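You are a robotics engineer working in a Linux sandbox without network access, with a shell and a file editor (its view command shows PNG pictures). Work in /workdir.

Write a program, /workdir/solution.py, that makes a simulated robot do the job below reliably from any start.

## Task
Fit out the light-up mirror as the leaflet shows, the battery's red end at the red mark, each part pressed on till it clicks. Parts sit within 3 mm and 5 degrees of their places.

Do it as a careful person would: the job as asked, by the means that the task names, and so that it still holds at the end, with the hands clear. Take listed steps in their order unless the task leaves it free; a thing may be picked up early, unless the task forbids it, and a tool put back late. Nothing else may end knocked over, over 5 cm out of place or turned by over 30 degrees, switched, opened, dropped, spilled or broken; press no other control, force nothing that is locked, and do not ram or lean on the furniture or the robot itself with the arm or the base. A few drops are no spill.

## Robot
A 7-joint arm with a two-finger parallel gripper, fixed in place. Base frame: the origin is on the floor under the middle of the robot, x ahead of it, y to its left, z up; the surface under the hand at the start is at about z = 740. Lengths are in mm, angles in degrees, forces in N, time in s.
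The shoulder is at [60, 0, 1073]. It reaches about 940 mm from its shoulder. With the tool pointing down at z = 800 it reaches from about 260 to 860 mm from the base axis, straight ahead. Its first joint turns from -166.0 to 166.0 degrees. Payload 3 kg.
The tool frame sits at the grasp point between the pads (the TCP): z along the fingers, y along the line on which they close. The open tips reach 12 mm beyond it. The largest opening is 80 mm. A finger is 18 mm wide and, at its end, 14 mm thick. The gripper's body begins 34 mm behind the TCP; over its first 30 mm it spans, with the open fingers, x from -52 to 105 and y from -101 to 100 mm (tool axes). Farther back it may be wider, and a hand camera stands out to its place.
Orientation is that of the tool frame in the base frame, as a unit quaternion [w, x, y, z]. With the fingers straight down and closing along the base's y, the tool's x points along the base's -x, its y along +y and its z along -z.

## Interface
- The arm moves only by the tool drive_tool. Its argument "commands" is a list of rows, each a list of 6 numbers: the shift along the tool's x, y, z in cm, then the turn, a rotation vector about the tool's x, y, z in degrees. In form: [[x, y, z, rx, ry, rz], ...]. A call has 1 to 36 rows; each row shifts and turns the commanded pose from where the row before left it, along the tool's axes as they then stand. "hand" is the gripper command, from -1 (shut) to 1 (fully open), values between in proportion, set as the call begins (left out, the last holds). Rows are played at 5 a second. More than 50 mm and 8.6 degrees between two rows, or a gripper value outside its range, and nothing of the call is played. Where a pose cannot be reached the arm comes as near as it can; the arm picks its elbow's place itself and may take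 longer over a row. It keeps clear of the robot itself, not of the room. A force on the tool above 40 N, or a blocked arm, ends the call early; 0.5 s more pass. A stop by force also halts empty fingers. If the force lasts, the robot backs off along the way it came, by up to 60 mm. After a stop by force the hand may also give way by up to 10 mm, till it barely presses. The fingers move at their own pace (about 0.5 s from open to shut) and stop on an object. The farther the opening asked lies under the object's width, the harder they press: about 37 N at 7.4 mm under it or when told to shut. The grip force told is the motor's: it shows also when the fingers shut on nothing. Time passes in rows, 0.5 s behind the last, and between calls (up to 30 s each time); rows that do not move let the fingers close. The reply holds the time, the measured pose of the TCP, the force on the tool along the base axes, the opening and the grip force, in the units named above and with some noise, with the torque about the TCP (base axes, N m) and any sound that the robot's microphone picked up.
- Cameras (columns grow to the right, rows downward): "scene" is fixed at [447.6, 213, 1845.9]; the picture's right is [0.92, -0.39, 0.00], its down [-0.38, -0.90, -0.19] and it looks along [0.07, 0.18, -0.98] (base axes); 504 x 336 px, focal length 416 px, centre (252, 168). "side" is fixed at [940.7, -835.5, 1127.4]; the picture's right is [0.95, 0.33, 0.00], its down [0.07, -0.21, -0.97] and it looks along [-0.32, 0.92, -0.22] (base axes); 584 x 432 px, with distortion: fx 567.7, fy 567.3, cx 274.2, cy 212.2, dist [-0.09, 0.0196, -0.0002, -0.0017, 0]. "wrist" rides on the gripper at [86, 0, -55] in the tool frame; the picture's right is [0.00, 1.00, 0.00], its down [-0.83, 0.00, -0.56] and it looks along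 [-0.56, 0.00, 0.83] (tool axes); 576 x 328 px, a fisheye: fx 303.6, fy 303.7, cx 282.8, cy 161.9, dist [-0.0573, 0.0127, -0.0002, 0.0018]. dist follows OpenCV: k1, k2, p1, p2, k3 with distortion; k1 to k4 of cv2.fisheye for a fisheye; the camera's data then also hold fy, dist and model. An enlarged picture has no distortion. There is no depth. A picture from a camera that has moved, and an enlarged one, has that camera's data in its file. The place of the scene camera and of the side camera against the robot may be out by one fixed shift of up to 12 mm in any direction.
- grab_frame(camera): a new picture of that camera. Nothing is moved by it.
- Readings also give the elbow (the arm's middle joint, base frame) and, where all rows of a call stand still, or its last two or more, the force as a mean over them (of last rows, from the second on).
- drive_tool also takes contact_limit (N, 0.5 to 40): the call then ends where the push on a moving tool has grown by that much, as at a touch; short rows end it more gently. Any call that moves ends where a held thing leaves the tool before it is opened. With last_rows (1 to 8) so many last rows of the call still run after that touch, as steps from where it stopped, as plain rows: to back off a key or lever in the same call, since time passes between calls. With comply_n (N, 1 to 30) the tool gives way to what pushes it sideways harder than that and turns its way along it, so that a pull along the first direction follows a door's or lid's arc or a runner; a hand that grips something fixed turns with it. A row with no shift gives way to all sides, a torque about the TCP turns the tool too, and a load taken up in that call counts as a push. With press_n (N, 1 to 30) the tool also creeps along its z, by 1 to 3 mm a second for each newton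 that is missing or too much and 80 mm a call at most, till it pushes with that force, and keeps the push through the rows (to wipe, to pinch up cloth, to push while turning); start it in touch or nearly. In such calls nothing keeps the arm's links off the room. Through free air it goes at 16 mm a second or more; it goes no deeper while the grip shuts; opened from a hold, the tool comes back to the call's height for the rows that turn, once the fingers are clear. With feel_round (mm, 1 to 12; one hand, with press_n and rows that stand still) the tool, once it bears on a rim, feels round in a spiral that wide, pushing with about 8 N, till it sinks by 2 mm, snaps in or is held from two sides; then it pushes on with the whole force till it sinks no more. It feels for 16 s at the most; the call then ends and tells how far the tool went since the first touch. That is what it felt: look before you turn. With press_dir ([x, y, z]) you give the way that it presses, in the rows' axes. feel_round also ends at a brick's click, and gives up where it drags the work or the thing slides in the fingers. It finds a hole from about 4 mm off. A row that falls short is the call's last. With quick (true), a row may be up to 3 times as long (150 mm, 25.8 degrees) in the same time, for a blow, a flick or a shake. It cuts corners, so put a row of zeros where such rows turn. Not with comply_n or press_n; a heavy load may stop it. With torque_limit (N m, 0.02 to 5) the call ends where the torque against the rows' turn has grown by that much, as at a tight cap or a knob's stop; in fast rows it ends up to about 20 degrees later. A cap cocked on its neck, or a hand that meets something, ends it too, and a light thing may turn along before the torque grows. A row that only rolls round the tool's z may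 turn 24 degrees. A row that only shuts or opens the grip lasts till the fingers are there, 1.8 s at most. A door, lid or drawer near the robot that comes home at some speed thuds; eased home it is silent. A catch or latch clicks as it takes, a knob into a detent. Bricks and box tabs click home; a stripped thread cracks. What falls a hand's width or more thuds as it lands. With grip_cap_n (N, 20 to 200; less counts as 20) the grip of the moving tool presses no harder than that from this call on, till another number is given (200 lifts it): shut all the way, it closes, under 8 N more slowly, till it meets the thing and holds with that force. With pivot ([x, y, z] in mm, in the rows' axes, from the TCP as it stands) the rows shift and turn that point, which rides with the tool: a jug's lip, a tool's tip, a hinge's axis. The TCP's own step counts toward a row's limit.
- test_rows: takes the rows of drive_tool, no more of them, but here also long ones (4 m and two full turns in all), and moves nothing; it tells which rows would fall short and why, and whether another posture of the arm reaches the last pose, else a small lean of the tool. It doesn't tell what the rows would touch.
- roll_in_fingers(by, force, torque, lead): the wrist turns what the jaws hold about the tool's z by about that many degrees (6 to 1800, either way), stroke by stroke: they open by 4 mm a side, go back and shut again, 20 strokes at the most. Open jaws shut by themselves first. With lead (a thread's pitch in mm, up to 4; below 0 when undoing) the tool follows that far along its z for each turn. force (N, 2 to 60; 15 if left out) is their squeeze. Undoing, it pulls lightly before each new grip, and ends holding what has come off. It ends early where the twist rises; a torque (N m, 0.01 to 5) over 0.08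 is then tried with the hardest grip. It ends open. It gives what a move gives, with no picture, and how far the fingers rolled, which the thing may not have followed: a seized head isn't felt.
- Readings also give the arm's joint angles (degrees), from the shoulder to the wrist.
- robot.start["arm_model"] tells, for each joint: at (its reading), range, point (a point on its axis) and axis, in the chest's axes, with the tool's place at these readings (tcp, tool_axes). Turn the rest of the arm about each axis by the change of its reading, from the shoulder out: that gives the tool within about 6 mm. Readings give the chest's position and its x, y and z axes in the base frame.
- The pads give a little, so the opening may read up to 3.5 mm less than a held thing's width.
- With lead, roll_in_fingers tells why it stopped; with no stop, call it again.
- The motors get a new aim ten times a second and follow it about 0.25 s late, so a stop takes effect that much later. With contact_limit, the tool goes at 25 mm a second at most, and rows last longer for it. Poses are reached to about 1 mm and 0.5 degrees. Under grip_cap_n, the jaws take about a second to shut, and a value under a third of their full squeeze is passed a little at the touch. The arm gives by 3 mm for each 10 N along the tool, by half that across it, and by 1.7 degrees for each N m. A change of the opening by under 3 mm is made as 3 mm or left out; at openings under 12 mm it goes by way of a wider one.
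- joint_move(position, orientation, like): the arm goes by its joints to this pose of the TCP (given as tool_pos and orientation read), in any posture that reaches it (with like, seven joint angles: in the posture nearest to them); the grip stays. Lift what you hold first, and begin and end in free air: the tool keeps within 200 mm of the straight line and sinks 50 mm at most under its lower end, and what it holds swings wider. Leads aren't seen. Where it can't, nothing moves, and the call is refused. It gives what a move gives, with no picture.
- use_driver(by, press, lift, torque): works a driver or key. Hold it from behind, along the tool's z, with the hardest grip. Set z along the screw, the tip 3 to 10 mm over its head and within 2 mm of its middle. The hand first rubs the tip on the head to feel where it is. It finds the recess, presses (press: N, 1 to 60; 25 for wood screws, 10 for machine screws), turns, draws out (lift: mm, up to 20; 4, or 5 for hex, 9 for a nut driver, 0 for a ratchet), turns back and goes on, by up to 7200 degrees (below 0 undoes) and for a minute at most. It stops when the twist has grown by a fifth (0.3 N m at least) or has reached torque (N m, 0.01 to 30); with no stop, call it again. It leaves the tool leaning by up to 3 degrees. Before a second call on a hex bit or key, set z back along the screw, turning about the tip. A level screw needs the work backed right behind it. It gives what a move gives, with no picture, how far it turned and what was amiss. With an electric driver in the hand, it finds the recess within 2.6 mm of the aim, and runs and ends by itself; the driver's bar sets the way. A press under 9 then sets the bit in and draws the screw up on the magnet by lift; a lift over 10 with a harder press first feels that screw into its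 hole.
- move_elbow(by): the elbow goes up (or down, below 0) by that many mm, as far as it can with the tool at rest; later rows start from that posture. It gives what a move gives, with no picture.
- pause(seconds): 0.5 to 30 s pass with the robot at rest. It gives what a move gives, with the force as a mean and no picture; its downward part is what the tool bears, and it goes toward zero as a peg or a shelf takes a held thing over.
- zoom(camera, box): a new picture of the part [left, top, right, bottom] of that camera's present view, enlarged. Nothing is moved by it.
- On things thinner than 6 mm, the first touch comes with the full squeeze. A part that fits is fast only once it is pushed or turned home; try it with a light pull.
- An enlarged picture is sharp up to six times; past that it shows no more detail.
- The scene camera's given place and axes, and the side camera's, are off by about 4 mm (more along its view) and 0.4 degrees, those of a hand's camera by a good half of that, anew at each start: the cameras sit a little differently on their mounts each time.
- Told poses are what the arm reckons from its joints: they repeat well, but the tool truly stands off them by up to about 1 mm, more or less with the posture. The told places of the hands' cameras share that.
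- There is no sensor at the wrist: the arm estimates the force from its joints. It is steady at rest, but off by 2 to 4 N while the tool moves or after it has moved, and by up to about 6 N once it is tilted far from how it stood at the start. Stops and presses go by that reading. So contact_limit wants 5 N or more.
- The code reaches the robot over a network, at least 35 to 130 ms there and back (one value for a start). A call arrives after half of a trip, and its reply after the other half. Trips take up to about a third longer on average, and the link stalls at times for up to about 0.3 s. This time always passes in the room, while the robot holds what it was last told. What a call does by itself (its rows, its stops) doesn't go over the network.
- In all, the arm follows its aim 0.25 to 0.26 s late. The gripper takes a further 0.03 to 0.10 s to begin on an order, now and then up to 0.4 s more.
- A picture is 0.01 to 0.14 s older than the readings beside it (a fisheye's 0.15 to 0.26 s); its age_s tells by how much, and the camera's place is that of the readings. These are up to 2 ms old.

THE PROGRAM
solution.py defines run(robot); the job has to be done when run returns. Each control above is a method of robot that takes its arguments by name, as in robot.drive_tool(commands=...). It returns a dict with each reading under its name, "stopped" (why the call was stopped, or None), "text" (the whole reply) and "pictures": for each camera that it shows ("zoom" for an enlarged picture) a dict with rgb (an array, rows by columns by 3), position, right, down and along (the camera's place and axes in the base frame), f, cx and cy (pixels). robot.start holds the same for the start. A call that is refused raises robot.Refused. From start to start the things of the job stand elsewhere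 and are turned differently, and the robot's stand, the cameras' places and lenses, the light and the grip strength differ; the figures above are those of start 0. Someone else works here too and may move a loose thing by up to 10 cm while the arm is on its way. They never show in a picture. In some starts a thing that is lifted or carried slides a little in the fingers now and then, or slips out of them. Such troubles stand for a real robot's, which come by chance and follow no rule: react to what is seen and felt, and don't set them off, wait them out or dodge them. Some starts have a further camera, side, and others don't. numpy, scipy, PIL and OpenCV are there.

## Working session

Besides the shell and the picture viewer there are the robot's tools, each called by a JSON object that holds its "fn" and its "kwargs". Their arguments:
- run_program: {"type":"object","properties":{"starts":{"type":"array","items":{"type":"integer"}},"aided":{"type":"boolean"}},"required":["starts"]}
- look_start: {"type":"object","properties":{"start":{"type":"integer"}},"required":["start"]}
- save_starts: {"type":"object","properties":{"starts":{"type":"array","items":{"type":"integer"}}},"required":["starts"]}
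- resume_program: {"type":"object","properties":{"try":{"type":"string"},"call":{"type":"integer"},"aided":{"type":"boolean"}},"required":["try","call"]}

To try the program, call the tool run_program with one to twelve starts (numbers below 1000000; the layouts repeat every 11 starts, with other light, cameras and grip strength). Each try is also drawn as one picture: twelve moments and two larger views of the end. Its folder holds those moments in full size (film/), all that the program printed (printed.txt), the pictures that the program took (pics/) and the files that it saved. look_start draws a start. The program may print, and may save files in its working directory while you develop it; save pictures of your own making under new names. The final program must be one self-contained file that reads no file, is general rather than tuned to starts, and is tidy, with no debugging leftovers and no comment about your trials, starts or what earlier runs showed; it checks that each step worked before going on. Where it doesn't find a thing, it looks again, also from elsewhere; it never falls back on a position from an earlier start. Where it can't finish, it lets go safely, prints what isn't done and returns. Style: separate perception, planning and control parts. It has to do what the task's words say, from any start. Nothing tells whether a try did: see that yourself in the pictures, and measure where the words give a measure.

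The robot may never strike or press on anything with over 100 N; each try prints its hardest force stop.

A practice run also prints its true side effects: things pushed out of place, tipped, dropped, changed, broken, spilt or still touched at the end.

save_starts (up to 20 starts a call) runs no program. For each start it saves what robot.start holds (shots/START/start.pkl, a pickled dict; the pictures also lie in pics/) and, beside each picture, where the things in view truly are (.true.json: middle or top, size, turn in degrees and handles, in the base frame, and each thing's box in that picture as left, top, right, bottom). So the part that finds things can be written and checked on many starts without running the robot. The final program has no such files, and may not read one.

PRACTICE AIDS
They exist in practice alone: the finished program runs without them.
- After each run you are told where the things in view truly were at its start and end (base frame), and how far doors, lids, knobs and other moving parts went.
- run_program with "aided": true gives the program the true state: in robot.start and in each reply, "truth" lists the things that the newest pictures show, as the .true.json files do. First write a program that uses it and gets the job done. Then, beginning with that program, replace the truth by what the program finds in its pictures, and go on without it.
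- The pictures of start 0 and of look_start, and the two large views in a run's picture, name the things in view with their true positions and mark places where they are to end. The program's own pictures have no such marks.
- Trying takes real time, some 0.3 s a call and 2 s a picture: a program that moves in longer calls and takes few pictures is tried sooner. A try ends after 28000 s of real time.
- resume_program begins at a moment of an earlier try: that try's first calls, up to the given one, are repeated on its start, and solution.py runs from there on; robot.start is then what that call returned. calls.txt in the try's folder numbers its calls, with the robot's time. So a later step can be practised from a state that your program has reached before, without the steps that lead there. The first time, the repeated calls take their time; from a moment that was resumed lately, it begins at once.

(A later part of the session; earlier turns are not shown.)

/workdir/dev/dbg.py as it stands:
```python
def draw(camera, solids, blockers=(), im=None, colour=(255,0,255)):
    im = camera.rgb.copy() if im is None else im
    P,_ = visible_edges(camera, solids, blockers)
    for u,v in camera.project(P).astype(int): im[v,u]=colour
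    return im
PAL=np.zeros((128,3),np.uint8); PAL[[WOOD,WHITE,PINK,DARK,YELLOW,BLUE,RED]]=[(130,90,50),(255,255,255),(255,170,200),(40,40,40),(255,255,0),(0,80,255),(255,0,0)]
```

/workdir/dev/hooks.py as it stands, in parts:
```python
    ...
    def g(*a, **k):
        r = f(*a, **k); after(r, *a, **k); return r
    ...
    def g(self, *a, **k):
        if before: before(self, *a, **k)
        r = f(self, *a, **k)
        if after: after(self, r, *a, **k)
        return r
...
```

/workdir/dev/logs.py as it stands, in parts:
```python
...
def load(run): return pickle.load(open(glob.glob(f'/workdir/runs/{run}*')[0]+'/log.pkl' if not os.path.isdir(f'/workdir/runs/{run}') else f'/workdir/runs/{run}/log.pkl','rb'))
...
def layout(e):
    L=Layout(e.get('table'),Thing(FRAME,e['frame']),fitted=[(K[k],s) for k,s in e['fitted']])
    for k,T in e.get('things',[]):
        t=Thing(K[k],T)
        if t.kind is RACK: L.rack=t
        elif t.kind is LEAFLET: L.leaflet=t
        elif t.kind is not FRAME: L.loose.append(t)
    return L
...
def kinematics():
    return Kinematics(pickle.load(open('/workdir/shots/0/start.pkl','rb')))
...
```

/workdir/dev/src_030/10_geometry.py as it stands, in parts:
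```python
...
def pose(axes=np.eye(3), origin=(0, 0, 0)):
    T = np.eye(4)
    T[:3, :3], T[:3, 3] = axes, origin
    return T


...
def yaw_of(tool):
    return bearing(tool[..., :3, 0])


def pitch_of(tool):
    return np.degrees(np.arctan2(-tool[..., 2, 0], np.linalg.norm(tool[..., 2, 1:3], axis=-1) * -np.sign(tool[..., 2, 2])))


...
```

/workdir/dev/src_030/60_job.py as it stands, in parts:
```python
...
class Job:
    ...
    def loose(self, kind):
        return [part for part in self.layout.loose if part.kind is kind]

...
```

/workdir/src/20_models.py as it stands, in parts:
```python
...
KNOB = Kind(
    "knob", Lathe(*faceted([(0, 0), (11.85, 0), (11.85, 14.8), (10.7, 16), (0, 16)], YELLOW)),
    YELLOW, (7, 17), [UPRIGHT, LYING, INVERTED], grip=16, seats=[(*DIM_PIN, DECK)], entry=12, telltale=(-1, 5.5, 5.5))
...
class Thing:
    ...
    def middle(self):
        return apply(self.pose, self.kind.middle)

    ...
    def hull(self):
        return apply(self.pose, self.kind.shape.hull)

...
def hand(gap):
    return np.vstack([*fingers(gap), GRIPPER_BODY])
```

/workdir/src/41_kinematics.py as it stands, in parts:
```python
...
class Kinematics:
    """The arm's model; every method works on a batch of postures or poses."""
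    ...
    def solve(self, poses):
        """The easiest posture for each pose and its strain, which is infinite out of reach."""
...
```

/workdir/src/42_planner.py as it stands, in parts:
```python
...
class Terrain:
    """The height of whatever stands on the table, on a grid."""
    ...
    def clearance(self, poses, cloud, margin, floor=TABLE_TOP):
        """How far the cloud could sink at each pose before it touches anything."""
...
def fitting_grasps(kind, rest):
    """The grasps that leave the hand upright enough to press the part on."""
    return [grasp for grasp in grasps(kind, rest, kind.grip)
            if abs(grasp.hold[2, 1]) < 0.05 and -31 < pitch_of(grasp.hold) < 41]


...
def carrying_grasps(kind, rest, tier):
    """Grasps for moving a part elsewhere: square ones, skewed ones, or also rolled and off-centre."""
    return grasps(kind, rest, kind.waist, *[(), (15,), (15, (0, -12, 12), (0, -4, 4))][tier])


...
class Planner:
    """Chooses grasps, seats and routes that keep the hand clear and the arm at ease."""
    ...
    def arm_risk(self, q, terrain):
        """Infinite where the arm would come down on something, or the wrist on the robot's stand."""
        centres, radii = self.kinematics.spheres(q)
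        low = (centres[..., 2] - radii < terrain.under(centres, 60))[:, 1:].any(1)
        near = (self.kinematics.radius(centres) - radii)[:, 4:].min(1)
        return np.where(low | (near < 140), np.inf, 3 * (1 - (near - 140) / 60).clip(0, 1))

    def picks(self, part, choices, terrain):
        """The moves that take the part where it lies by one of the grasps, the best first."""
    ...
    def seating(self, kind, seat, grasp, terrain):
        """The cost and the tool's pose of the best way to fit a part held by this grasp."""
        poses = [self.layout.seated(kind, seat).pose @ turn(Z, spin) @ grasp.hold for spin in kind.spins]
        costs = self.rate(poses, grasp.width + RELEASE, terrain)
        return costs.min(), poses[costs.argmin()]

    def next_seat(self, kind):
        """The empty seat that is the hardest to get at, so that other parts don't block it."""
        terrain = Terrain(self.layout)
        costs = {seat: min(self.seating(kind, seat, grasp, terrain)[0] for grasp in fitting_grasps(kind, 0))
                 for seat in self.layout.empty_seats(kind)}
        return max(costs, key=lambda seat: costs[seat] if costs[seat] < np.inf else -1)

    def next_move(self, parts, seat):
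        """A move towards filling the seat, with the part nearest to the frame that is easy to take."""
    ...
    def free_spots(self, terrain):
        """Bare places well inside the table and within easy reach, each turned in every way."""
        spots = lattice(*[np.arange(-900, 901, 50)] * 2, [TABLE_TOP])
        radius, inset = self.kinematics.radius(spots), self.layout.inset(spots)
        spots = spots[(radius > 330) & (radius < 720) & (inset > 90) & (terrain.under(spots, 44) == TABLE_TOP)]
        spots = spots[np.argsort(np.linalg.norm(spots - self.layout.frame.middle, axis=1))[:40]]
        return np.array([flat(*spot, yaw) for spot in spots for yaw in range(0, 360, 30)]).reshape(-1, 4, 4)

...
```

```bash
cd /workdir && cat src/60_job.py; cat dev/hooks.py; cat dev/ed.py; cat dev/ev.sh
```

```text
# ======================================================================================
# The job
# ======================================================================================


class Job:
    def __init__(self, robot):
        self.arm = Arm(robot)
        self.eyes = Eyes(robot, self.arm)
        self.layout = Layout(find_table(self.eyes.scene))
        self.kinematics = Kinematics(robot.start)
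        self.planner = Planner(self.kinematics, self.layout)
        self.calibrated = False
        self.surveyed = False  # whether the frame has been looked for afresh since the last part went on
        self.carrying = None   # the move under way while a part is in the hand
        self.doubtful = []     # a seat that may hold a part which has not clicked
        self.refuted = []      # sightings that a closer look did not bear out

    def run(self):
        for kind in PARTS:
            while self.layout.empty_seats(kind):
                self.persist(kind)

    def persist(self, kind):
        """Fits one more part of the kind, taking stock after each setback."""
        for attempt in range(8):
            try:
                if attempt or not self.calibrated:
                    self.let_go()
                    self.take_stock()
                return self.fit_one(kind)
            except SETBACKS as setback:
                print(f"{kind.name}: {setback}")
        raise DeadEnd(f"no {kind.name} would go on")

    # Getting about

    def go(self, goal):
        """Moves the tool to the goal, or to a safe height over it, clear of everything known."""
        arm, cloud = self.arm, hand(self.arm.gap)
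        if self.carrying:
            hull = self.carrying.part.kind.shape.hull
            cloud = np.vstack([cloud, apply(inverse(self.carrying.grasp.hold), hull[::len(hull) // 100 + 1])])
        goal = self.planner.aloft(goal, cloud)
        path = self.planner.route(arm.tool, arm.posture, goal, cloud, bool(self.carrying))
        if not self.carrying and (path is None or arm.twisted):
            self.regroup()
            path = self.planner.route(arm.tool, arm.posture, goal, cloud, False)
        if path is not None:
            arm.travel([arm.tool, path[0]], path, [path[-1], goal], pace=35 if self.carrying else 45)
        if np.linalg.norm(arm.tool[:3, 3] - goal[:3, 3]) > 12 or angle_between(arm.tool, goal) > 5:
            self.planner.failed.append(goal)
            raise Setback("the arm did not get there")
        sag = self.kinematics.sag(arm.posture, goal)
        if sag > 40:
            arm.raise_elbow(sag)
        self.check_grip()
        return goal

    def regroup(self):
        """Brings the arm to a plain posture by its joints, well above everything."""
        self.arm.rise(max(0.0, TABLE_TOP + TALL - self.arm.tool[2, 3]))
        with suppress(Setback):
            for tool, posture in self.kinematics.regrouping(self.arm.posture):
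                self.arm.take_posture(tool, posture)

    def face(self, target, distance, pitch, yaws=range(0, 360, 20)):
        """Takes the hand's camera to where it faces the target; False if there is no such place."""
        tool = self.planner.vantage(target, distance, self.eyes.mount, pitch, np.array(yaws), self.arm.tool)
        if tool is not None:
            self.go(tool)
        return tool is not None

    def park(self, elsewhere=False):
        self.go(self.planner.parking(self.eyes.scene.eye, self.arm.tool, self.arm.tool if elsewhere else None))

    def check_grip(self):
        if self.carrying and not self.arm.holds(self.carrying.grasp):
            raise Setback("the part slipped out")

    def let_go(self):
        """Lays down what the hand holds, where it was taken from, and lifts the hand clear."""
        if self.carrying and self.arm.holds(self.carrying.grasp):
            self.lay_down(replace(self.carrying, put=self.carrying.pick))
        self.carrying = None
        if self.arm.state["grip_force"] > 3:
            self.arm.set_gap(self.arm.gap + RELEASE)
        self.clear_off()

    def clear_off(self):
        """Lifts the empty hand straight up to a safe height."""
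        arm = self.arm
        arm.rise(max(self.planner.aloft(arm.tool, hand(arm.gap))[2, 3] - arm.tool[2, 3], 35 * bool(self.doubtful)))

    # Looking

    def survey(self, elsewhere=False):
        """Reads the layout from the scene camera; returns the picture, or None if it shows no frame."""
        self.park(elsewhere)
        whole, large = self.eyes.overview()
        self.layout.table = find_table(whole)
        arm = [*self.kinematics.links(self.arm.posture), apply(self.arm.tool, hand(80))]
        self.surveyed = read_layout(View(large, self.layout.table, arm), self.layout, self.refuted)
        return large if self.surveyed else None

    def take_stock(self):
        picture = self.survey() or self.survey(elsewhere=True)
        if picture is None:
            raise Setback("the frame is not to be seen")
        if not self.calibrated:
            self.calibrate(picture)

    def calibrate(self, overview):
        """Finds both cameras' errors from pictures of the frame taken all round it."""
        rough, sightings = self.layout.frame, []
        facing = self.kinematics.azimuth(rough.middle) + 180
        self.arm.set_gap(80)
        for swing, pitch, distance in ((-110, 0, 250), (-55, -30, 300), (0, 0, 230), (55, -30, 300), (110, 0, 250)):
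            if self.face(rough.middle + DECK / 2 * Z, distance, pitch, facing + swing + np.array([-10, 0, 10])):
                camera = self.eyes.close_up(rough.middle, 400)
                marks = frame_marks(camera, rough, self.eyes.finger_blockers())
                sightings += [(self.arm.tool, camera, *marks)] if marks else []
        if len(sightings) < 3:
            raise Setback("the frame is not where it was seen")
        error, frame, misfit = solve_mounting(sightings, rough, self.eyes.mount)
        if misfit > 3:
            raise Setback("the pictures of the frame disagree")
        self.eyes.wrist_error, self.layout.frame, self.calibrated = error, frame, True
        self.eyes.scene_error = solve_scene(overview, frame, rough)
        overview.pose = self.eyes.scene_error @ overview.pose
        self.layout.table = apply(self.eyes.scene_error, self.layout.table) * [1, 1, 0] + TABLE_TOP * Z
        read_layout(View(overview, self.layout.table), self.layout, self.refuted)

    def inspect(self, move):
        """Looks at the part from just behind the grasp and returns it as it truly lies."""
        self.arm.set_gap(move.gap + 12)
        self.go(self.planner.looking(move.pick))
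        part = self.look_at(move.part)
        if part.kind.telltale and abs(part.pose[2, 2]) < 0.5:
            ends = bearing(part.pose[:3, 2]) + np.array([-25, 0, 25, 155, 180, 205])
            part = self.look_at(part) if self.face(part.middle, 170, 10, ends) else part
        return part

    def look_at(self, part):
        """Puts right the layout's entry for a loose part by a picture from where the hand is."""
        camera = self.eyes.close_up(part.middle, 55 + part.kind.size.max())
        seen, quality = examine(camera, part, self.eyes.finger_blockers())
        self.layout.loose.remove(part)
        if quality < 0.5:
            self.refuted.append(part)
            raise Refuted("the part is not where it was seen")
        self.layout.loose.append(seen)
        return seen

    def sightings(self, kind):
        """Loose parts of the kind: those known, those that new surveys show, those that the hand's camera finds."""
        yield self.layout.lying(kind)
        for elsewhere in (False, True):
            self.survey(elsewhere)
            yield self.layout.lying(kind)
        for spot in self.planner.lookouts():
            self.arm.set_gap(80)
            if self.face(spot, 330, -30):
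                view = View(self.eyes.close_up(spot, 500), self.layout.table, self.eyes.finger_blockers())
                parts = [part for part in sight_parts(view, self.layout, self.refuted) if part.kind is kind]
                self.layout.forget(parts)
                self.layout.loose += parts
                yield parts

    def sight_frame(self, near, blockers):
        """The frame's pose, as exact as it can be had round a point on it."""
        camera = self.eyes.close_up(near, 400)
        frame, quality = track_frame(camera, self.layout, near, [*self.eyes.finger_blockers(), *blockers])
        if quality < (0.42 if self.surveyed else 0.65):
            raise Setback("the frame is not where it was")
        if quality > 0.55 and np.linalg.norm(apply(frame @ inverse(self.layout.frame.pose), near) - near) > 2.5:
            self.layout.frame = Thing(FRAME, flat(*frame[:2, 3], TABLE_TOP, yaw_of(frame)))
        return frame

    def stands_in(self, kind, seat):
        """Whether the hand's camera shows a part of the kind standing in the seat, home or not."""
        part = self.layout.seated(kind, seat)
        if not self.face(part.middle, 170, 0):
            return False
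        part = Thing(kind, self.sight_frame(part.middle, [part.hull]) @ shift(*seat))
        camera = self.eyes.close_up(part.middle, 55 + kind.size.max())
        offset, quality = seat_offset(camera, part, self.eyes.finger_blockers())
        return quality > 0.7 and np.linalg.norm(offset[:2]) < 3 and offset[2] > -3

    # Handling parts

    def fit_one(self, kind):
        if self.press_stray(kind, self.doubtful):
            return
        seat = self.planner.next_seat(kind)
        move = self.first_move(kind, seat)
        if move is None:
            if self.press_stray(kind, self.layout.empty_seats(kind)):
                return
            raise Setback("none that can be taken is to be seen")
        for _ in range(6):
            self.pick(move)
            if move.seat:
                return self.fit(move)
            move = self.confirmed_move([self.lay_down(move)], seat)
        raise Setback("no good grasp came of laying it down")

    def first_move(self, kind, seat):
        """Searches ever more widely until a close look bears out a part; None if none does."""
        for parts in filter(None, self.sightings(kind)):
            try:
                return self.confirmed_move(parts, seat)
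            except Refuted as reason:
                print(f"{kind.name}: {reason}")
        return None

    def confirmed_move(self, parts, seat):
        """The next move, planned anew on a close look at its part until the two agree."""
        looked = None
        for _ in range(4):
            move = self.planner.next_move(parts, seat)
            if move is None:
                self.refuted += parts
                break
            if looked and np.linalg.norm(move.part.middle - looked.part.middle) < 10:
                return move
            looked, parts = move, [self.inspect(move)]
        raise Refuted("no way to take it was found")

    def pick(self, move):
        arm = self.arm
        arm.set_gap(move.gap)
        arm.settle(self.go(move.pick))
        if arm.lower(move.pick, 8, 5) > 2.5:
            self.planner.failed.append(move.pick)
            raise Setback("the hand met something on its way down")
        hold = squared(move.grasp.hold @ inverse(move.pick) @ arm.tool, move.grasp.hold)
        arm.set_gap(0)
        if not arm.holds(move.grasp):
            arm.set_gap(move.gap)
            raise Setback("the fingers did not close on the part")
        move.put, move.grasp = move.put @ inverse(move.grasp.hold) @ hold, replace(move.grasp, hold=hold)
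        self.carrying = move
        self.layout.loose.remove(move.part)

    def lay_down(self, move):
        """Sets the part down at the move's end and returns it."""
        self.go(move.put)
        for limit in (7, 9, 12):
            if self.arm.lower(move.put, limit, 5) < 5:
                break
        self.check_grip()
        part = self.held().settled(floor_under(self.held().middle, [self.layout.frame]))
        self.arm.set_gap(move.gap)
        self.carrying = None
        self.layout.loose.append(part)
        self.clear_off()
        return part

    def held(self):
        """The part in the hand."""
        return Thing(self.carrying.part.kind, self.arm.tool @ inverse(self.carrying.grasp.hold))

    def fit(self, move):
        """Carries the part to its seat and presses it on till it clicks."""
        arm, clicks, self.doubtful = self.arm, self.arm.clicks, [move.seat]
        for nudge in (0, 0, 1.3, -1.3):
            height = self.insert(move, nudge)
            if arm.clicks > clicks or height < 3:
                break
            self.check_grip()
        else:
            raise Setback("it did not go into its seat")
        if arm.clicks == clicks and arm.holds(move.grasp):
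            self.sight_frame(self.held().middle, [self.held().hull])
        if arm.clicks > clicks:
            self.record(move.part.kind, move.seat)
        self.carrying = None
        arm.rise(max(0.0, 0.2 * arm.load - 1))
        arm.set_gap(move.grasp.width + RELEASE)
        self.clear_off()
        if arm.clicks == clicks:
            raise Setback("no click was heard")

    def line_up(self, move):
        """Brings the part over its seat; returns the tool's pose that seats it, as the pictures have it."""
        kind, arm = move.part.kind, self.arm
        for _ in range(3):
            place = inverse(self.layout.frame.pose) @ move.put @ inverse(move.grasp.hold)
            self.go(raised(move.put, kind.entry + 12))
            held = self.held()
            frame = self.sight_frame(self.layout.seated(kind, move.seat).middle, [held.hull])
            seen, quality = track_held(self.eyes.close_up(held.middle, 45 + kind.size.max()), held, arm.tool, arm.gap)
            if quality < 0.45:
                break
            if np.abs(Thing(kind, seen).hull - held.hull).max() < 2.5 and angle_between(seen, held.pose) < 4:
                move.put = self.layout.frame.pose @ place @ move.grasp.hold
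                return frame @ place @ inverse(seen) @ arm.tool
            move.grasp = replace(move.grasp, hold=squared(inverse(seen) @ arm.tool, move.grasp.hold))
            cost, move.put = self.planner.seating(kind, move.seat, move.grasp, Terrain(self.layout))
            if cost == np.inf:
                break
        raise Setback("the part has shifted in the fingers")

    def insert(self, move, nudge):
        """Presses the held part into its seat, aiming so far to the camera's side; returns the height left.

        The full push comes only once the part has entered the seat.
        """
        arm, goal = self.arm, self.line_up(move)
        goal = shift(*nudge * heading(yaw_of(goal))) @ goal
        mouth = raised(goal, move.part.kind.entry + 4)
        if arm.lower(mouth, 8, 5) > 3:
            raise Setback("the hand met something on its way down")
        arm.settle(mouth)
        if arm.lower(raised(goal, -1), 7, 2) > 4:
            arm.push(15, 1)
        if arm.tool[2, 3] - goal[2, 3] > 6:
            arm.rub(20)
            arm.lower(raised(goal, -1), 12, 1)
        if arm.tool[2, 3] - goal[2, 3] < 7:
            arm.push(31, 0.7)
        return arm.tool[2, 3] - goal[2, 3]

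    def press_stray(self, kind, seats):
        """Presses home a part that has come to stand in one of the seats; False if there is none."""
        for seat in seats:
            self.arm.set_gap(60)
            if self.stands_in(kind, seat):
                self.poke(kind, seat)
                return True
        self.doubtful = []
        return False

    def poke(self, kind, seat):
        """Presses a part that stands in its seat home with the shut fingertips."""
        arm, part, clicks = self.arm, self.layout.seated(kind, seat), self.arm.clicks
        self.layout.forget([part])
        goal = self.planner.poking(part)
        self.layout.loose.append(Thing(kind, raised(part.pose, kind.entry)))
        self.go(raised(goal, kind.entry + 12))
        self.layout.loose.pop()
        arm.set_gap(0)
        arm.lower(raised(goal, -2), 7, 3)
        arm.push(34, 0.7)
        height = arm.tool[2, 3] - goal[2, 3]
        arm.rise(20)
        if arm.clicks == clicks and abs(height) > 2.5:
            raise Setback("it does not press home")
        self.record(kind, seat)

    def record(self, kind, seat):
        self.layout.fitted.append((kind, seat))
        self.doubtful, self.surveyed = [], False

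    def report(self):
        for kind in PARTS:
            if self.layout.empty_seats(kind):
                print(f"Not done: {len(self.layout.empty_seats(kind))} x {kind.name}.")


def run(robot):
    job = Job(robot)
    for step in (job.run, job.let_go, job.park):
        try:
            step()
        except (DeadEnd, *SETBACKS) as reason:
            print(f"Stopped: {reason}.")
    job.report()


# ---- development hooks ----
import pickle, time, traceback
_LOG, _J = [], {}
def _t(): return _J['job'].arm.state.get('time_s')
def _r(v, n=1): return np.round(np.asarray(v, float), n).tolist()
def _keep(tag, camera, **kw):
    job = _J['job']
    _LOG.append(dict(tag=tag, t=_t(), jpg=cv2.imencode('.jpg', camera.rgb[..., ::-1], [cv2.IMWRITE_JPEG_QUALITY, 96])[1], pose=camera.pose.copy(), focal=camera.focal, centre=camera.centre,
                     tool=job.arm.tool, q_arm=job.arm.posture, gap=job.arm.gap, frame=None if job.layout.frame is None else job.layout.frame.pose.copy(), fitted=[(k.name, s) for k, s in job.layout.fitted], **kw))
    return len(_LOG) - 1
def _wrap(name, after):
    f = globals()[name]
    def g(*a, **k):
        r = f(*a, **k); after(r, *a, **k); return r
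    globals()[name] = g
def _delta(A, B, axes, at):
    D = A @ inverse(B)
    return _r((apply(D, at) - at) @ axes), _r(Rotation.from_matrix(D[:3, :3]).as_rotvec(degrees=True) @ axes)
_wrap('examine', lambda r, c, p, b, *a: print('  #%d examine' % _keep('examine', c, kind=p.kind.name, prior=p.pose, found=r[0].pose, q=r[1]), p.kind.name, r[0].rest, _r(r[0].middle[:2]), 'moved', _r(r[0].middle - p.middle), round(angle_between(p.pose, r[0].pose)), 'q%.2f' % r[1]))
def _lvl(): return flat(0, 0, 0, yaw_of(_J['job'].arm.tool))[:3, :3]
_wrap('track_frame', lambda r, c, l, n, b, *a: print('  #%d frame' % _keep('frame', c, near=n, blockers=b, found=r[0], q=r[1]), *_delta(r[0], l.frame.pose, _lvl(), n), 'q%.2f' % r[1]))
_wrap('track_held', lambda r, c, p, tool, gap, *a: print('  #%d held' % _keep('held', c, kind=p.kind.name, prior=p.pose, found=r[0], q=r[1]), *_delta(r[0], p.pose, _lvl(), p.middle), 'q%.2f' % r[1]))
_wrap('seat_offset', lambda r, c, p, b: print('  #%d sits' % _keep('sits', c, kind=p.kind.name, prior=p.pose, found=shift(*r[0]) @ p.pose, q=r[1]), _r(r[0] @ _lvl()), 'q%.2f' % r[1]))
_wrap('frame_marks', lambda r, c, f, b: print('  #%d marks' % _keep('marks', c, blockers=b), r is not None))
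_wrap('solve_mounting', lambda r, *a: print('  mount', _r(r[0][:3, 3], 2), _r(Rotation.from_matrix(r[0][:3, :3]).as_rotvec(degrees=True), 2), 'frame', _r(r[1].middle), round(yaw_of(r[1].pose), 2), 'misfit %.2f' % r[2]))
_wrap('solve_scene', lambda r, c, f, g: print('  scene', *_delta(r, np.eye(4), np.eye(3), f.middle)))
_wrap('read_layout', lambda r, v, l, *a: print('  #%d survey' % _keep('survey', v.camera, table=l.table, things=[(t.kind.name, t.pose) for t in (l.frame, l.leaflet, l.rack, *l.loose) if t]), r, [sum(p.kind is k for p in l.loose) for k in PARTS], 'odd', [(p.kind.name, p.rest) for p in l.loose if p.rest], _r(l.frame.middle) if l.frame else None))
def _method(cls, name, before=None, after=None):
    f = getattr(cls, name)
    def g(self, *a, **k):
        if before: before(self, *a, **k)
        r = f(self, *a, **k)
        if after: after(self, r, *a, **k)
        return r
    setattr(cls, name, g)
def _drove(self, r, rows, **o):
    s = self.state; goal = _J.get('goal')
    if s['stopped'] or s.get('heard') or 'feel_round' in o or (goal is not None and 'contact_limit' in o):
        where = _r((self.tool[:3, 3] - goal[:3, 3]) @ _lvl()) if goal is not None else s['tool_pos']
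        stop = s['stopped'] or ''
        print('    ', {k: round(v, 1) for k, v in o.items()}, where, 'F', s['wrist_force'], 'gap', s['finger_gap'], s.get('heard') or '', 'stop' if 'contact_limit' in o and 'force' in stop and 'passed its limit' not in stop else stop[:200])
_method(Arm, 'drive', after=_drove)
_method(Job, '__init__', before=lambda self, robot: _J.update(job=self))
_method(Job, 'pick', before=lambda self, m: (_J.update(goal=None), print('t%.0f pick' % _t(), m.part.kind.name, _r(m.part.middle[:2], 0), 'pitch %.0f gap %.0f cost %.1f ->' % (pitch_of(m.pick), m.gap, m.cost), m.seat or _r(m.put[:2, 3], 0))), after=lambda self, r, m: print('   gap', self.arm.gap, self.arm.state['grip_force']))
_method(Job, 'line_up', before=lambda self, m: _J.update(goal=None), after=lambda self, r, m: _J.update(goal=r))
_method(Job, 'let_go', before=lambda self: _J.update(goal=None))
_method(Job, 'fit', after=lambda self, r, m: _J.update(goal=None))
_method(Job, 'poke', before=lambda self, *a: print('  POKE'))
def _routed(self, r, *a):
    if r is None:
        print('  NOROUTE', len(_LOG), _r(np.degrees(a[1]), 0), _r(a[0][:3, 3], 0), _r(a[2][:3, 3], 0))
        L = self.layout
        _LOG.append(dict(tag='noroute', args=a, table=L.table, frame=L.frame.pose, clutter=L.clutter, tool=a[0], fitted=[(k.name, s) for k, s in L.fitted], things=[(t.kind.name, t.pose) for t in (L.frame, L.leaflet, L.rack, *L.loose) if t]))
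_method(Planner, 'route', after=_routed)
_run = run
def run(robot):
    t0 = time.time(); c0 = time.process_time()
    try:
        _run(robot)
    except Exception:
        traceback.print_exc(); print(traceback.format_exc())
    finally:
        pickle.dump(_LOG, open('log.pkl', 'wb'))
        print(' ' * 2500 + '\nEND fitted', len(_J['job'].layout.fitted), 'sim %.0f real %.0f cpu %.0f' % (_t(), time.time() - t0, time.process_time() - c0))
_method(Arm, 'raise_elbow', before=lambda self, h: _J.update(e0=(self.state['elbow'][2], self.tool, self.state['joint angles'])), after=lambda self, r, h: print('  ELBOW', round(h), 'rose', round(self.state['elbow'][2] - _J['e0'][0]), 'tool', _r(self.tool[:3, 3] - _J['e0'][1][:3, 3]), _r(_J['e0'][2], 0), _r(self.state['joint angles'], 0), self.state['stopped'] or ''))
_method(Arm, 'rub', before=lambda self, *a: print('  RUB'))
_wrap('marking', lambda r, c, p: print('     marking %.3f facing %.2f' % (r, facing(c, p))) if p.rest or (r > MARKED) != (p.kind is BATTERY) else None)
_method(Arm, 'take_posture', before=lambda self, T, q: print('  UNTWIST', _t(), self.state['joint angles'], self.state['tool_pos'], '->', _r(np.degrees(q), 0)), after=lambda self, r, T, q: print('     ', _t(), self.state['joint angles'], self.state['tool_pos'], self.state['stopped']))
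_method(Planner, 'lookouts', before=lambda self: print('  SWEEP', _t()))
import os; os.chdir('/workdir/src')
def sub(f, a, b, n=1):
    s=open(f).read(); assert a in s, (f,a); open(f,'w').write(s.replace(a,b,n))
def between(f,a,b,new):
    s=open(f).read(); i=s.index(a); j=s.index(b,i) if b else len(s); open(f,'w').write(s[:i]+new+s[j:])
G,M,C,E,S,U,KI,P,A,J='10_geometry.py 20_models.py 31_camera.py 32_edges.py 33_survey.py 34_closeups.py 41_kinematics.py 42_planner.py 51_arm.py 60_job.py'.split()
#!/bin/bash
# setbacks with the line before
for d in "$@"; do echo "== $d"; grep -E -B${B:-1} '^(lamp|globe|battery|cover|button|knob|Stopped|Traceback|Not)|POKE' $d/printed.txt | grep -v '^--' | cut -c1-${W:-170} | head -${N:-24}; done
```

```bash
cd /workdir/dev && ls ../runs | grep 034; B=2 N=60 ./ev.sh ../runs/034_start318* ../runs/034_start317*; cat inject.py
```

```text
034_start310
034_start311
034_start312
034_start313
034_start314
034_start315
034_start316
034_start317
034_start318
034_start319
034_start320
== ../runs/034_start318
   gap 14.4 33.8
  INJECT drop lamp [481.0, 488.0, 821.0]
lamp: the part slipped out
   gap 22.8 33.2
  INJECT drop knob [475.0, 253.0, 844.0]
knob: the part slipped out
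     marking 0.016 facing -0.62
  #90 examine knob 1 [149.0, 450.2] moved [-0.0, 0.0, 0.0] 180 q0.91
knob: no way to take it was found
     marking 0.016 facing 0.62
  #94 examine knob 1 [148.6, 451.0] moved [-0.1, 1.3, 0.0] 1 q0.92
knob: no way to take it was found
     marking 0.016 facing 0.63
  #97 examine knob 1 [148.8, 450.7] moved [0.5, 0.5, 0.0] 0 q0.92
knob: no way to take it was found
  SWEEP 1614.6
  #98 examine knob 1 [472.3, 314.6] moved [-13.0, 1.7, 3.9] 148 q0.37
knob: the part is not where it was seen
== ../runs/034_start317
     {'contact_limit': 7} [447.7, -502.6, 756.0] F [0.1, -1.0, 1.7] gap 14.8  stop
  #12 examine lamp 0 [435.9, -499.1] moved [-13.5, 0.7, 0.0] 74 q0.21
lamp: the part is not where it was seen
   gap 14.5 30.7
  INJECT drop lamp [536.0, -268.0, 835.0]
lamp: the part slipped out
   gap 14.5 31.0
  INJECT drop lamp [448.0, -558.0, 821.0]
lamp: the part slipped out
  INJECT frame [25.0, -0.6, -0.0] 0
  #38 frame [-1.3, -2.6, 0.2] [0.0, 0.0, -0.3] q0.34
lamp: the frame is not where it was
  INJECT frame [64.2, 28.0, 0.0] 3
  #55 frame [2.1, -4.8, -1.7] [0.0, 0.0, -0.6] q0.17
globe: the frame is not where it was
  INJECT frame [-1.8, -70.0, -0.0] 0
  #61 frame [-6.8, 0.9, -3.3] [0.0, 0.0, 0.6] q0.25
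globe: the frame is not where it was
  INJECT frame [-30.7, -62.9, 0.0] -12
  #67 frame [-11.9, 3.5, -0.3] [0.0, 0.0, -0.7] q0.26
globe: the frame is not where it was
  INJECT frame [-25.0, 0.6, 0.0] -12
  #92 frame [-4.5, 0.1, -1.8] [0.0, 0.0, 1.0] q0.25
globe: the frame is not where it was
  INJECT drop button [444.0, -159.0, 840.0]
  ELBOW 43 rose 12 tool [0.1, 0.3, 0.0] [77.0, 31.0, -70.0, 145.0, 54.0, 36.0, 114.0] [74.0, 27.0, -67.0, 146.0, 49.0, 33.0, 117.0] 
button: the part slipped out

_rng = np.random.default_rng()
_travel = Arm.travel
def _dropping(self, *legs, pace):
    job = _J['job']
    if job.carrying and len(legs) == 3 and _J.pop('drop', False):
        rows = [row for leg in legs for row in rows_along(leg, pace) + [STILL]]
        k = int(_rng.integers(1, len(rows)))
        self.drive(rows[:k]); self.drive([STILL] * 2, hand=float(min(1, (self.gap + 5) / 40 - 1)))
        print('  INJECT drop', job.carrying.part.kind.name, _r(self.tool[:3, 3], 0))
        self.drive([STILL] * 4, hand=-1.0); self.drive(rows[k:] + [STILL] * 2)
    else:
        _travel(self, *legs, pace=pace)
Arm.travel = _dropping
def _arm_fault(self, r, m):
    kind = m.part.kind
    _J['drop'] = _rng.random() < (0.08 if kind in (LAMP, GLOBE) else 0.35) and _J.setdefault('n', {}).get(kind, 0) < (2 if kind in (LAMP, GLOBE) else 1)
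    if _J['drop']: _J['n'][kind] = _J['n'].get(kind, 0) + 1
    elif m.seat and _rng.random() < 0.1:
        d = _rng.choice([6, 12, 25, 70]) * heading(_rng.choice([0, 90, 180, 270, _rng.uniform(0, 360)]) + yaw_of(self.layout.frame.pose))
        a = _rng.choice([0, 0, 3, -12])
        D = sliding(self.layout.frame)([d[0], d[1], a])
        self.layout.frame = Thing(FRAME, D @ self.layout.frame.pose); m.put = D @ m.put
        print('  INJECT frame', _r(d), a)
_method(Job, 'pick', after=_arm_fault)
_read = read_layout
def read_layout(view, layout, refuted):
    r = _read(view, layout, refuted)
    hide = _J.setdefault('hide', _rng.choice([None, None, KNOB, BUTTON, BATTERY, COVER]))
    if hide and r and len(layout.empty_seats(GLOBE)) == 0 and not _J.get('swept'):
        layout.loose = [p for p in layout.loose if p.kind is not hide]; print('  INJECT hide', hide.name)
    return r
def _hide_now(self, kind):
    if kind is _J.get('hide') and not _J.get('swept'): self.layout.loose = [p for p in self.layout.loose if p.kind is not kind]
_method(Job, 'fit_one', before=_hide_now)
_method(Planner, 'lookouts', before=lambda self: _J.update(swept=True) if _J.get('kind') is _J.get('hide') else None)
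_method(Job, 'fit_one', before=lambda self, k: _J.update(kind=k))
_route = Planner.route
def _flaky(self, start, posture, goal, cloud, laden):
    if not laden and _rng.random() < 0.02 and _t() - _J.get('flaked', -99) > 60:
        _J['flaked'] = _t(); print('  INJECT noroute'); return None
    return _route(self, start, posture, goal, cloud, laden)
Planner.route = _flaky
```

```bash
cd /workdir/dev && grep -n -A70 'INJECT drop knob' ../runs/034_start318/printed.txt | cut -c1-190 | head -100
```

```text
232:  INJECT drop knob [475.0, 253.0, 844.0]
233-knob: the part slipped out
234-  #84 survey True [0, 0, 0, 0, 0, 1] odd [] [431.6, 360.8, 753.0]
235-  #85 frame [0.1, -0.8, -0.0] [0.0, 0.0, 0.0] q0.96
236-  #86 sits [-2.7, -5.5, 13.7] q0.06
237-  ELBOW 141 rose 133 tool [-0.3, -0.4, -0.9] [-40.0, 59.0, 79.0, 136.0, -74.0, 61.0, -151.0] [-8.0, 18.0, 46.0, 142.0, -28.0, 28.0, -179.0] 
238-     marking 0.275 facing 0.83
239-  #87 examine knob 2 [414.4, 312.9] moved [-0.6, 0.1, 0.0] 180 q0.65
240-t1442 pick knob [414.0, 313.0] pitch -0 gap 37 cost 67.6 -> [200.0, 550.0]
241-   gap 22.5 33.9
242-     marking 0.146 facing -1.00
243-  #88 examine knob 2 [200.6, 549.4] moved [-0.4, -0.4, 0.0] 0 q0.90
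244-t1487 pick knob [201.0, 549.0] pitch -54 gap 37 cost 37.8 -> [154.0, 443.0]
245-   gap 22.5 34.3
246-  ELBOW 64 rose 17 tool [-0.3, -0.1, 0.1] [0.0, 37.0, 65.0, 158.0, 5.0, -13.0, -70.0] [43.0, 26.0, 10.0, 145.0, -79.0, -29.0, 14.0] 
247-     {'contact_limit': 7} [154.7, 442.5, 757.0] F [-0.3, 2.0, 5.0] gap 22.5  stop
248-  #89 examine knob 1 [149.0, 450.2] moved [-1.4, 0.2, 0.0] 1 q0.91
249-  ELBOW 119 rose 114 tool [-0.2, 0.1, 0.0] [7.0, 56.0, 74.0, 128.0, -64.0, 67.0, -152.0] [43.0, 21.0, 36.0, 133.0, -22.0, 42.0, -178.0] 
250-     marking 0.016 facing -0.62
251-  #90 examine knob 1 [149.0, 450.2] moved [-0.0, 0.0, 0.0] 180 q0.91
252-knob: no way to take it was found
253-  #91 survey True [0, 0, 0, 0, 0, 0] odd [] [431.6, 360.8, 753.0]
254-  #92 survey True [0, 0, 0, 0, 0, 1] odd [] [431.6, 360.8, 753.0]
255-     marking 0.014 facing -0.52
256-  #93 examine knob 1 [148.6, 449.7] moved [0.5, 0.0, 3.9] 105 q0.89
257-     marking 0.016 facing 0.62
258-  #94 examine knob 1 [148.6, 451.0] moved [-0.1, 1.3, 0.0] 1 q0.92
259-knob: no way to take it was found
260-  #95 survey True [0, 0, 0, 0, 0, 1] odd [] [431.6, 360.8, 753.0]
261-  ELBOW 46 rose 44 tool [0.1, 0.1, -0.3] [4.0, 38.0, 68.0, 140.0, -60.0, 41.0, -180.0] [21.0, 22.0, 52.0, 143.0, -37.0, 28.0, -195.0] 
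262-     marking 0.014 facing -0.53
263-  #96 examine knob 1 [148.4, 450.2] moved [0.2, 0.6, 3.9] 105 q0.89
264-     marking 0.016 facing 0.63
265-  #97 examine knob 1 [148.8, 450.7] moved [0.5, 0.5, 0.0] 0 q0.92
266-knob: no way to take it was found
267-  SWEEP 1614.6
268-  #98 examine knob 1 [472.3, 314.6] moved [-13.0, 1.7, 3.9] 148 q0.37
269-knob: the part is not where it was seen
270-  #99 examine knob 1 [148.8, 450.1] moved [0.1, -0.2, 0.0] 0 q0.86
271-     marking 0.015 facing 0.62
272-  #100 examine knob 1 [148.8, 451.1] moved [-0.0, 1.0, 0.0] 0 q0.91
273-t1693 pick knob [149.0, 451.0] pitch -54 gap 37 cost 16.1 -> (105, -100, 26.0)
274-   gap 22.5 33.7
275-  ELBOW 66 rose 59 tool [-0.1, 0.4, 0.1] [-53.0, 39.0, 78.0, 156.0, 55.0, -9.0, -116.0] [-28.0, 14.0, 56.0, 150.0, 94.0, 15.0, -142.0] 
276-  #101 frame [-0.4, 0.6, -0.2] [0.0, 0.0, 0.1] q0.94
277-  #102 held [0.1, 0.2, -0.8] [-0.0, 0.4, -0.0] q0.98
278-     {'contact_limit': 8} [0.1, 0.6, 15.8] F [0.6, 0.7, 2.4] gap 22.5  
279-     {'contact_limit': 7} [-0.5, 0.0, 2.3] F [0.9, 0.6, 2.8] gap 22.5  stop
280-     {'contact_limit': 31.0} [0.1, -0.5, -0.3] F [-1.2, 1.1, 2.0] gap 22.5 snap stop
281-  ELBOW 67 rose 61 tool [0.1, -0.2, 0.0] [-94.0, -44.0, 60.0, 147.0, 41.0, 66.0, 13.0] [-58.0, -24.0, 27.0, 149.0, 14.0, 54.0, 34.0] 
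282-                                                                                                                                                                                          
283-END fitted 20 sim 1746 real 1519 cpu 183
```

```bash
cd /workdir/dev && cat t43.py; cat lib.py | head -60
```

```text
# Monte Carlo: can a dropped part be planned for?
from logs import *
import time
rng=np.random.default_rng(int(sys.argv[3]) if len(sys.argv)>3 else 0)
kind=K[sys.argv[1]]; N=int(sys.argv[2])
runs=['028_start%d'%s for s in range(200,211)]
base={r:next(e for e in load(r) if e['tag']=='survey') for r in runs}
res=[]
def trial(run):
    e=base[run]; L=layout(e); i=PARTS.index(kind)
    L.fitted=[(k,s) for k in PARTS[:i] for s in k.seats]; L.loose=[p for p in L.loose if PARTS.index(p.kind)>i]
    n=int(run[-3:])%11
    Pl=Planner(Kinematics(pickle.load(open(f'/workdir/shots/{n}/start.pkl','rb'))),L)
    for _ in range(rng.integers(len(kind.seats))): L.fitted.append((kind,kind.seats[rng.choice([j for j,s in enumerate(kind.seats) if (kind,s) not in L.fitted])]))
    T0=Terrain(L)
    while True:
        at=apply(L.frame.pose,[*rng.uniform(-1,1,2)*[200,185],0]); rest=0 if kind in (LAMP,GLOBE) else rng.choice([0,0,1])
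        fl=floor_under(at,[t for t in (L.frame,L.rack) if t]); p=Thing(kind,flat(*at[:2],fl,rng.uniform(0,360))@kind.rests[rest])
        pts=apply(p.pose,kind.shape.points)
        if (pts[:,2]-T0.under(pts,0)).min()>-2.1 and L.inset(at)>10: break
    L.loose.append(p); seat=Pl.next_seat(kind); m=Pl.next_move([p],seat)
    return apply(inverse(L.frame.pose),p.middle),round(bearing(p.pose[:3,2] if kind.round and not p.stands_round else p.pose[:3,0])-yaw_of(L.frame.pose))%360,rest,m,L,p
out=[]
for t in range(N):
    run=runs[t%11]; t0=time.time(); at,yaw,rest,m,L,p=trial(run)
    out.append(m is not None)
    if m is None: print(run,at.round(),yaw,'rest',rest,'r %.0f'%np.linalg.norm(p.middle[:2]-[60,0]),'fitted',len(L.fitted),'%.1fs'%(time.time()-t0),flush=True)
print(kind.name,sum(out),'of',N)
import pickle,sys,glob,json,time,os
def src(*names):
    for f in sorted(glob.glob('/workdir/src/*.py')):
        if not names or os.path.basename(f)[:2] in names: exec(compile(open(f).read(),f,'exec'),sys._getframe(1).f_globals)
def save(f,im):
    import cv2, numpy as np
    cv2.imwrite(f,np.ascontiguousarray(im[...,::-1]))
def grid(ims,cols):
    import numpy as np
    h=max(i.shape[0] for i in ims); w=max(i.shape[1] for i in ims)
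    out=np.zeros((h*((len(ims)+cols-1)//cols),w*cols,3),np.uint8)
    for k,i in enumerate(ims): out[k//cols*h:k//cols*h+i.shape[0],k%cols*w:k%cols*w+i.shape[1]]=i
    return out
```

```bash
cd /workdir/dev && head -40 logs.py; cat > t48.py <<'E'
from logs import *
log=load('034_start318')
e=log[95]; L=layout(e); 
L.loose=[Thing(KNOB,log[97]['found'])]
Pl=Planner(Kinematics(pickle.load(open(f'/workdir/shots/{318%11}/start.pkl','rb'))),L)
print(len(L.clutter), L.loose[0].pose.round(2), L.loose[0].rest, L.loose[0].floor)
seat=Pl.next_seat(KNOB); m=Pl.next_move(L.loose,seat); print(m and (m.cost,m.seat,pitch_of(m.pick)))
p=L.loose[0]; T=Terrain(L,p)
for rest in range(3): print(rest,[(round(pitch_of(g.hold)),round(Pl.seating(KNOB,seat,g,T)[0],1)) for g in fitting_grasps(KNOB,rest)])
for tier in range(3): print([round(m.cost,1) for m in Pl.picks(p,carrying_grasps(KNOB,1,tier),T)][:10])
print(len(Pl.free_spots(T))/12)
E
python t48.py
```

```text
from lib import *; src('10','20','31','32','33','34','41','42'); exec(open('/workdir/dev/dbg.py').read())
K={k.name:k for k in [*PARTS,FRAME,RACK,LEAFLET]}
def load(run): return pickle.load(open(glob.glob(f'/workdir/runs/{run}*')[0]+'/log.pkl' if not os.path.isdir(f'/workdir/runs/{run}') else f'/workdir/runs/{run}/log.pkl','rb'))
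def cam(e):
    T=e['pose']; return Camera(dict(rgb=np.ascontiguousarray(cv2.imdecode(e['jpg'],1)[...,::-1]),right=T[:3,0],down=T[:3,1],along=T[:3,2],position=T[:3,3],f=e['focal'][0],fy=e['focal'][1],cx=e['centre'][0],cy=e['centre'][1]))
def layout(e):
    L=Layout(e.get('table'),Thing(FRAME,e['frame']),fitted=[(K[k],s) for k,s in e['fitted']])
    for k,T in e.get('things',[]):
        t=Thing(K[k],T)
        if t.kind is RACK: L.rack=t
        elif t.kind is LEAFLET: L.leaflet=t
        elif t.kind is not FRAME: L.loose.append(t)
    return L
def fb(e): return [apply(e['tool'],f) for f in fingers(e['gap'])]
def picture(e,i=''):
    c=cam(e); im=c.rgb.copy(); G=(0,255,0)
    if e['tag']=='survey':
        L=layout(e)
        for k,T in e['things']: draw(c,solids_of(Thing(K[k],T),L.on_frame()),im=im,colour=G)
    elif e['tag']=='frame': draw(c,solids_of(Thing(FRAME,e['found']),layout(e).on_frame()),e['blockers'],im,G)
    elif e['tag']=='marks': draw(c,solids_of(Thing(FRAME,e['frame'])),e['blockers'],im,G)
    elif 'found' in e: draw(c,[(K[e['kind']].shape,e['found'])],fb(e),im,G)
    cv2.putText(im,f"{i} {e['tag']} {e.get('q',0):.2f}",(5,20),0,.7,(255,0,255),2)
    return im
def kinematics():
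    return Kinematics(pickle.load(open('/workdir/shots/0/start.pkl','rb')))
if __name__=='__main__':
    g=load(sys.argv[1]); ims=[picture(g[int(i)],i) for i in sys.argv[2:]]
    save('/workdir/m1.png',grid(ims,min(3,len(ims))))
0 [[-0.0000e+00  8.7000e-01 -4.9000e-01  1.5275e+02]
 [ 0.0000e+00  4.9000e-01  8.7000e-01  4.4375e+02]
 [ 1.0000e+00  0.0000e+00 -0.0000e+00  7.5185e+02]
 [ 0.0000e+00  0.0000e+00  0.0000e+00  1.0000e+00]] 1 740.0
None
0 [(0, np.float64(1.3)), (-15, np.float64(2.1)), (15, np.float64(0.9)), (-30, np.float64(1.9)), (30, np.float64(1.9)), (0, np.float64(1.3)), (-15, np.float64(2.1)), (15, np.float64(0.9)), (-30, np.float64(1.9)), (30, np.float64(1.9))]
1 [(36, np.float64(1.5))]
2 []
[]
[]
[]
40.0
```

```bash
cd /workdir/dev && cat >> t48.py <<'E'
print('leaflet',L.leaflet.hull.round()[::2] if L.leaflet else None,'rack',L.rack.middle.round(),'frame',L.frame.hull.round()[::2])
for g in carrying_grasps(KNOB,1,0):
    P=p.pose@g.hold
    q,s=Pl.kinematics.solve([P])
    print(round(yaw_of(P)),round(pitch_of(P)),g.span,T.clearance(P[None],hand(g.span+13),2).round(1),s.round(1),Pl.arm_risk(q,T))
E
python t48.py | tail -32; python logs.py 034_start318 95 97
```

```text
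 [957. 464. 997.]] rack [684. 203. 748.] frame [[233. 371. 740.]
 [420. 559. 740.]
 [443. 162. 740.]
 [630. 351. 740.]]
119 180 24 [-151.1] [inf] [inf]
119 165 24 [-157.4] [inf] [inf]
119 -165 24 [-157.4] [inf] [inf]
119 150 24 [-157.6] [inf] [inf]
119 -150 24 [-157.6] [inf] [inf]
119 138 24 [-155.4] [inf] [inf]
119 126 24 [-148.2] [inf] [inf]
29 180 16 [-151.1] [inf] [inf]
29 165 16 [-157.4] [inf] [inf]
29 -165 16 [-157.4] [inf] [inf]
29 150 16 [-157.6] [2.4] [inf]
29 -150 16 [-157.6] [inf] [0.]
29 138 16 [-155.4] [1.3] [inf]
29 126 16 [-146.] [0.8] [inf]
-61 -180 24 [-151.1] [inf] [inf]
-61 165 24 [-157.4] [inf] [inf]
-61 -165 24 [-157.4] [inf] [inf]
-61 150 24 [-157.6] [inf] [inf]
-61 -150 24 [-157.6] [2.5] [inf]
-61 138 24 [-155.4] [inf] [inf]
-61 126 24 [-146.] [inf] [inf]
-151 -180 16 [-151.1] [inf] [inf]
-151 165 16 [-157.4] [inf] [inf]
-151 -165 16 [-157.4] [inf] [inf]
-151 150 16 [-157.6] [inf] [inf]
-151 -150 16 [-157.6] [2.4] [inf]
-151 138 16 [-155.4] [inf] [inf]
-151 126 16 [-146.] [inf] [inf]
```

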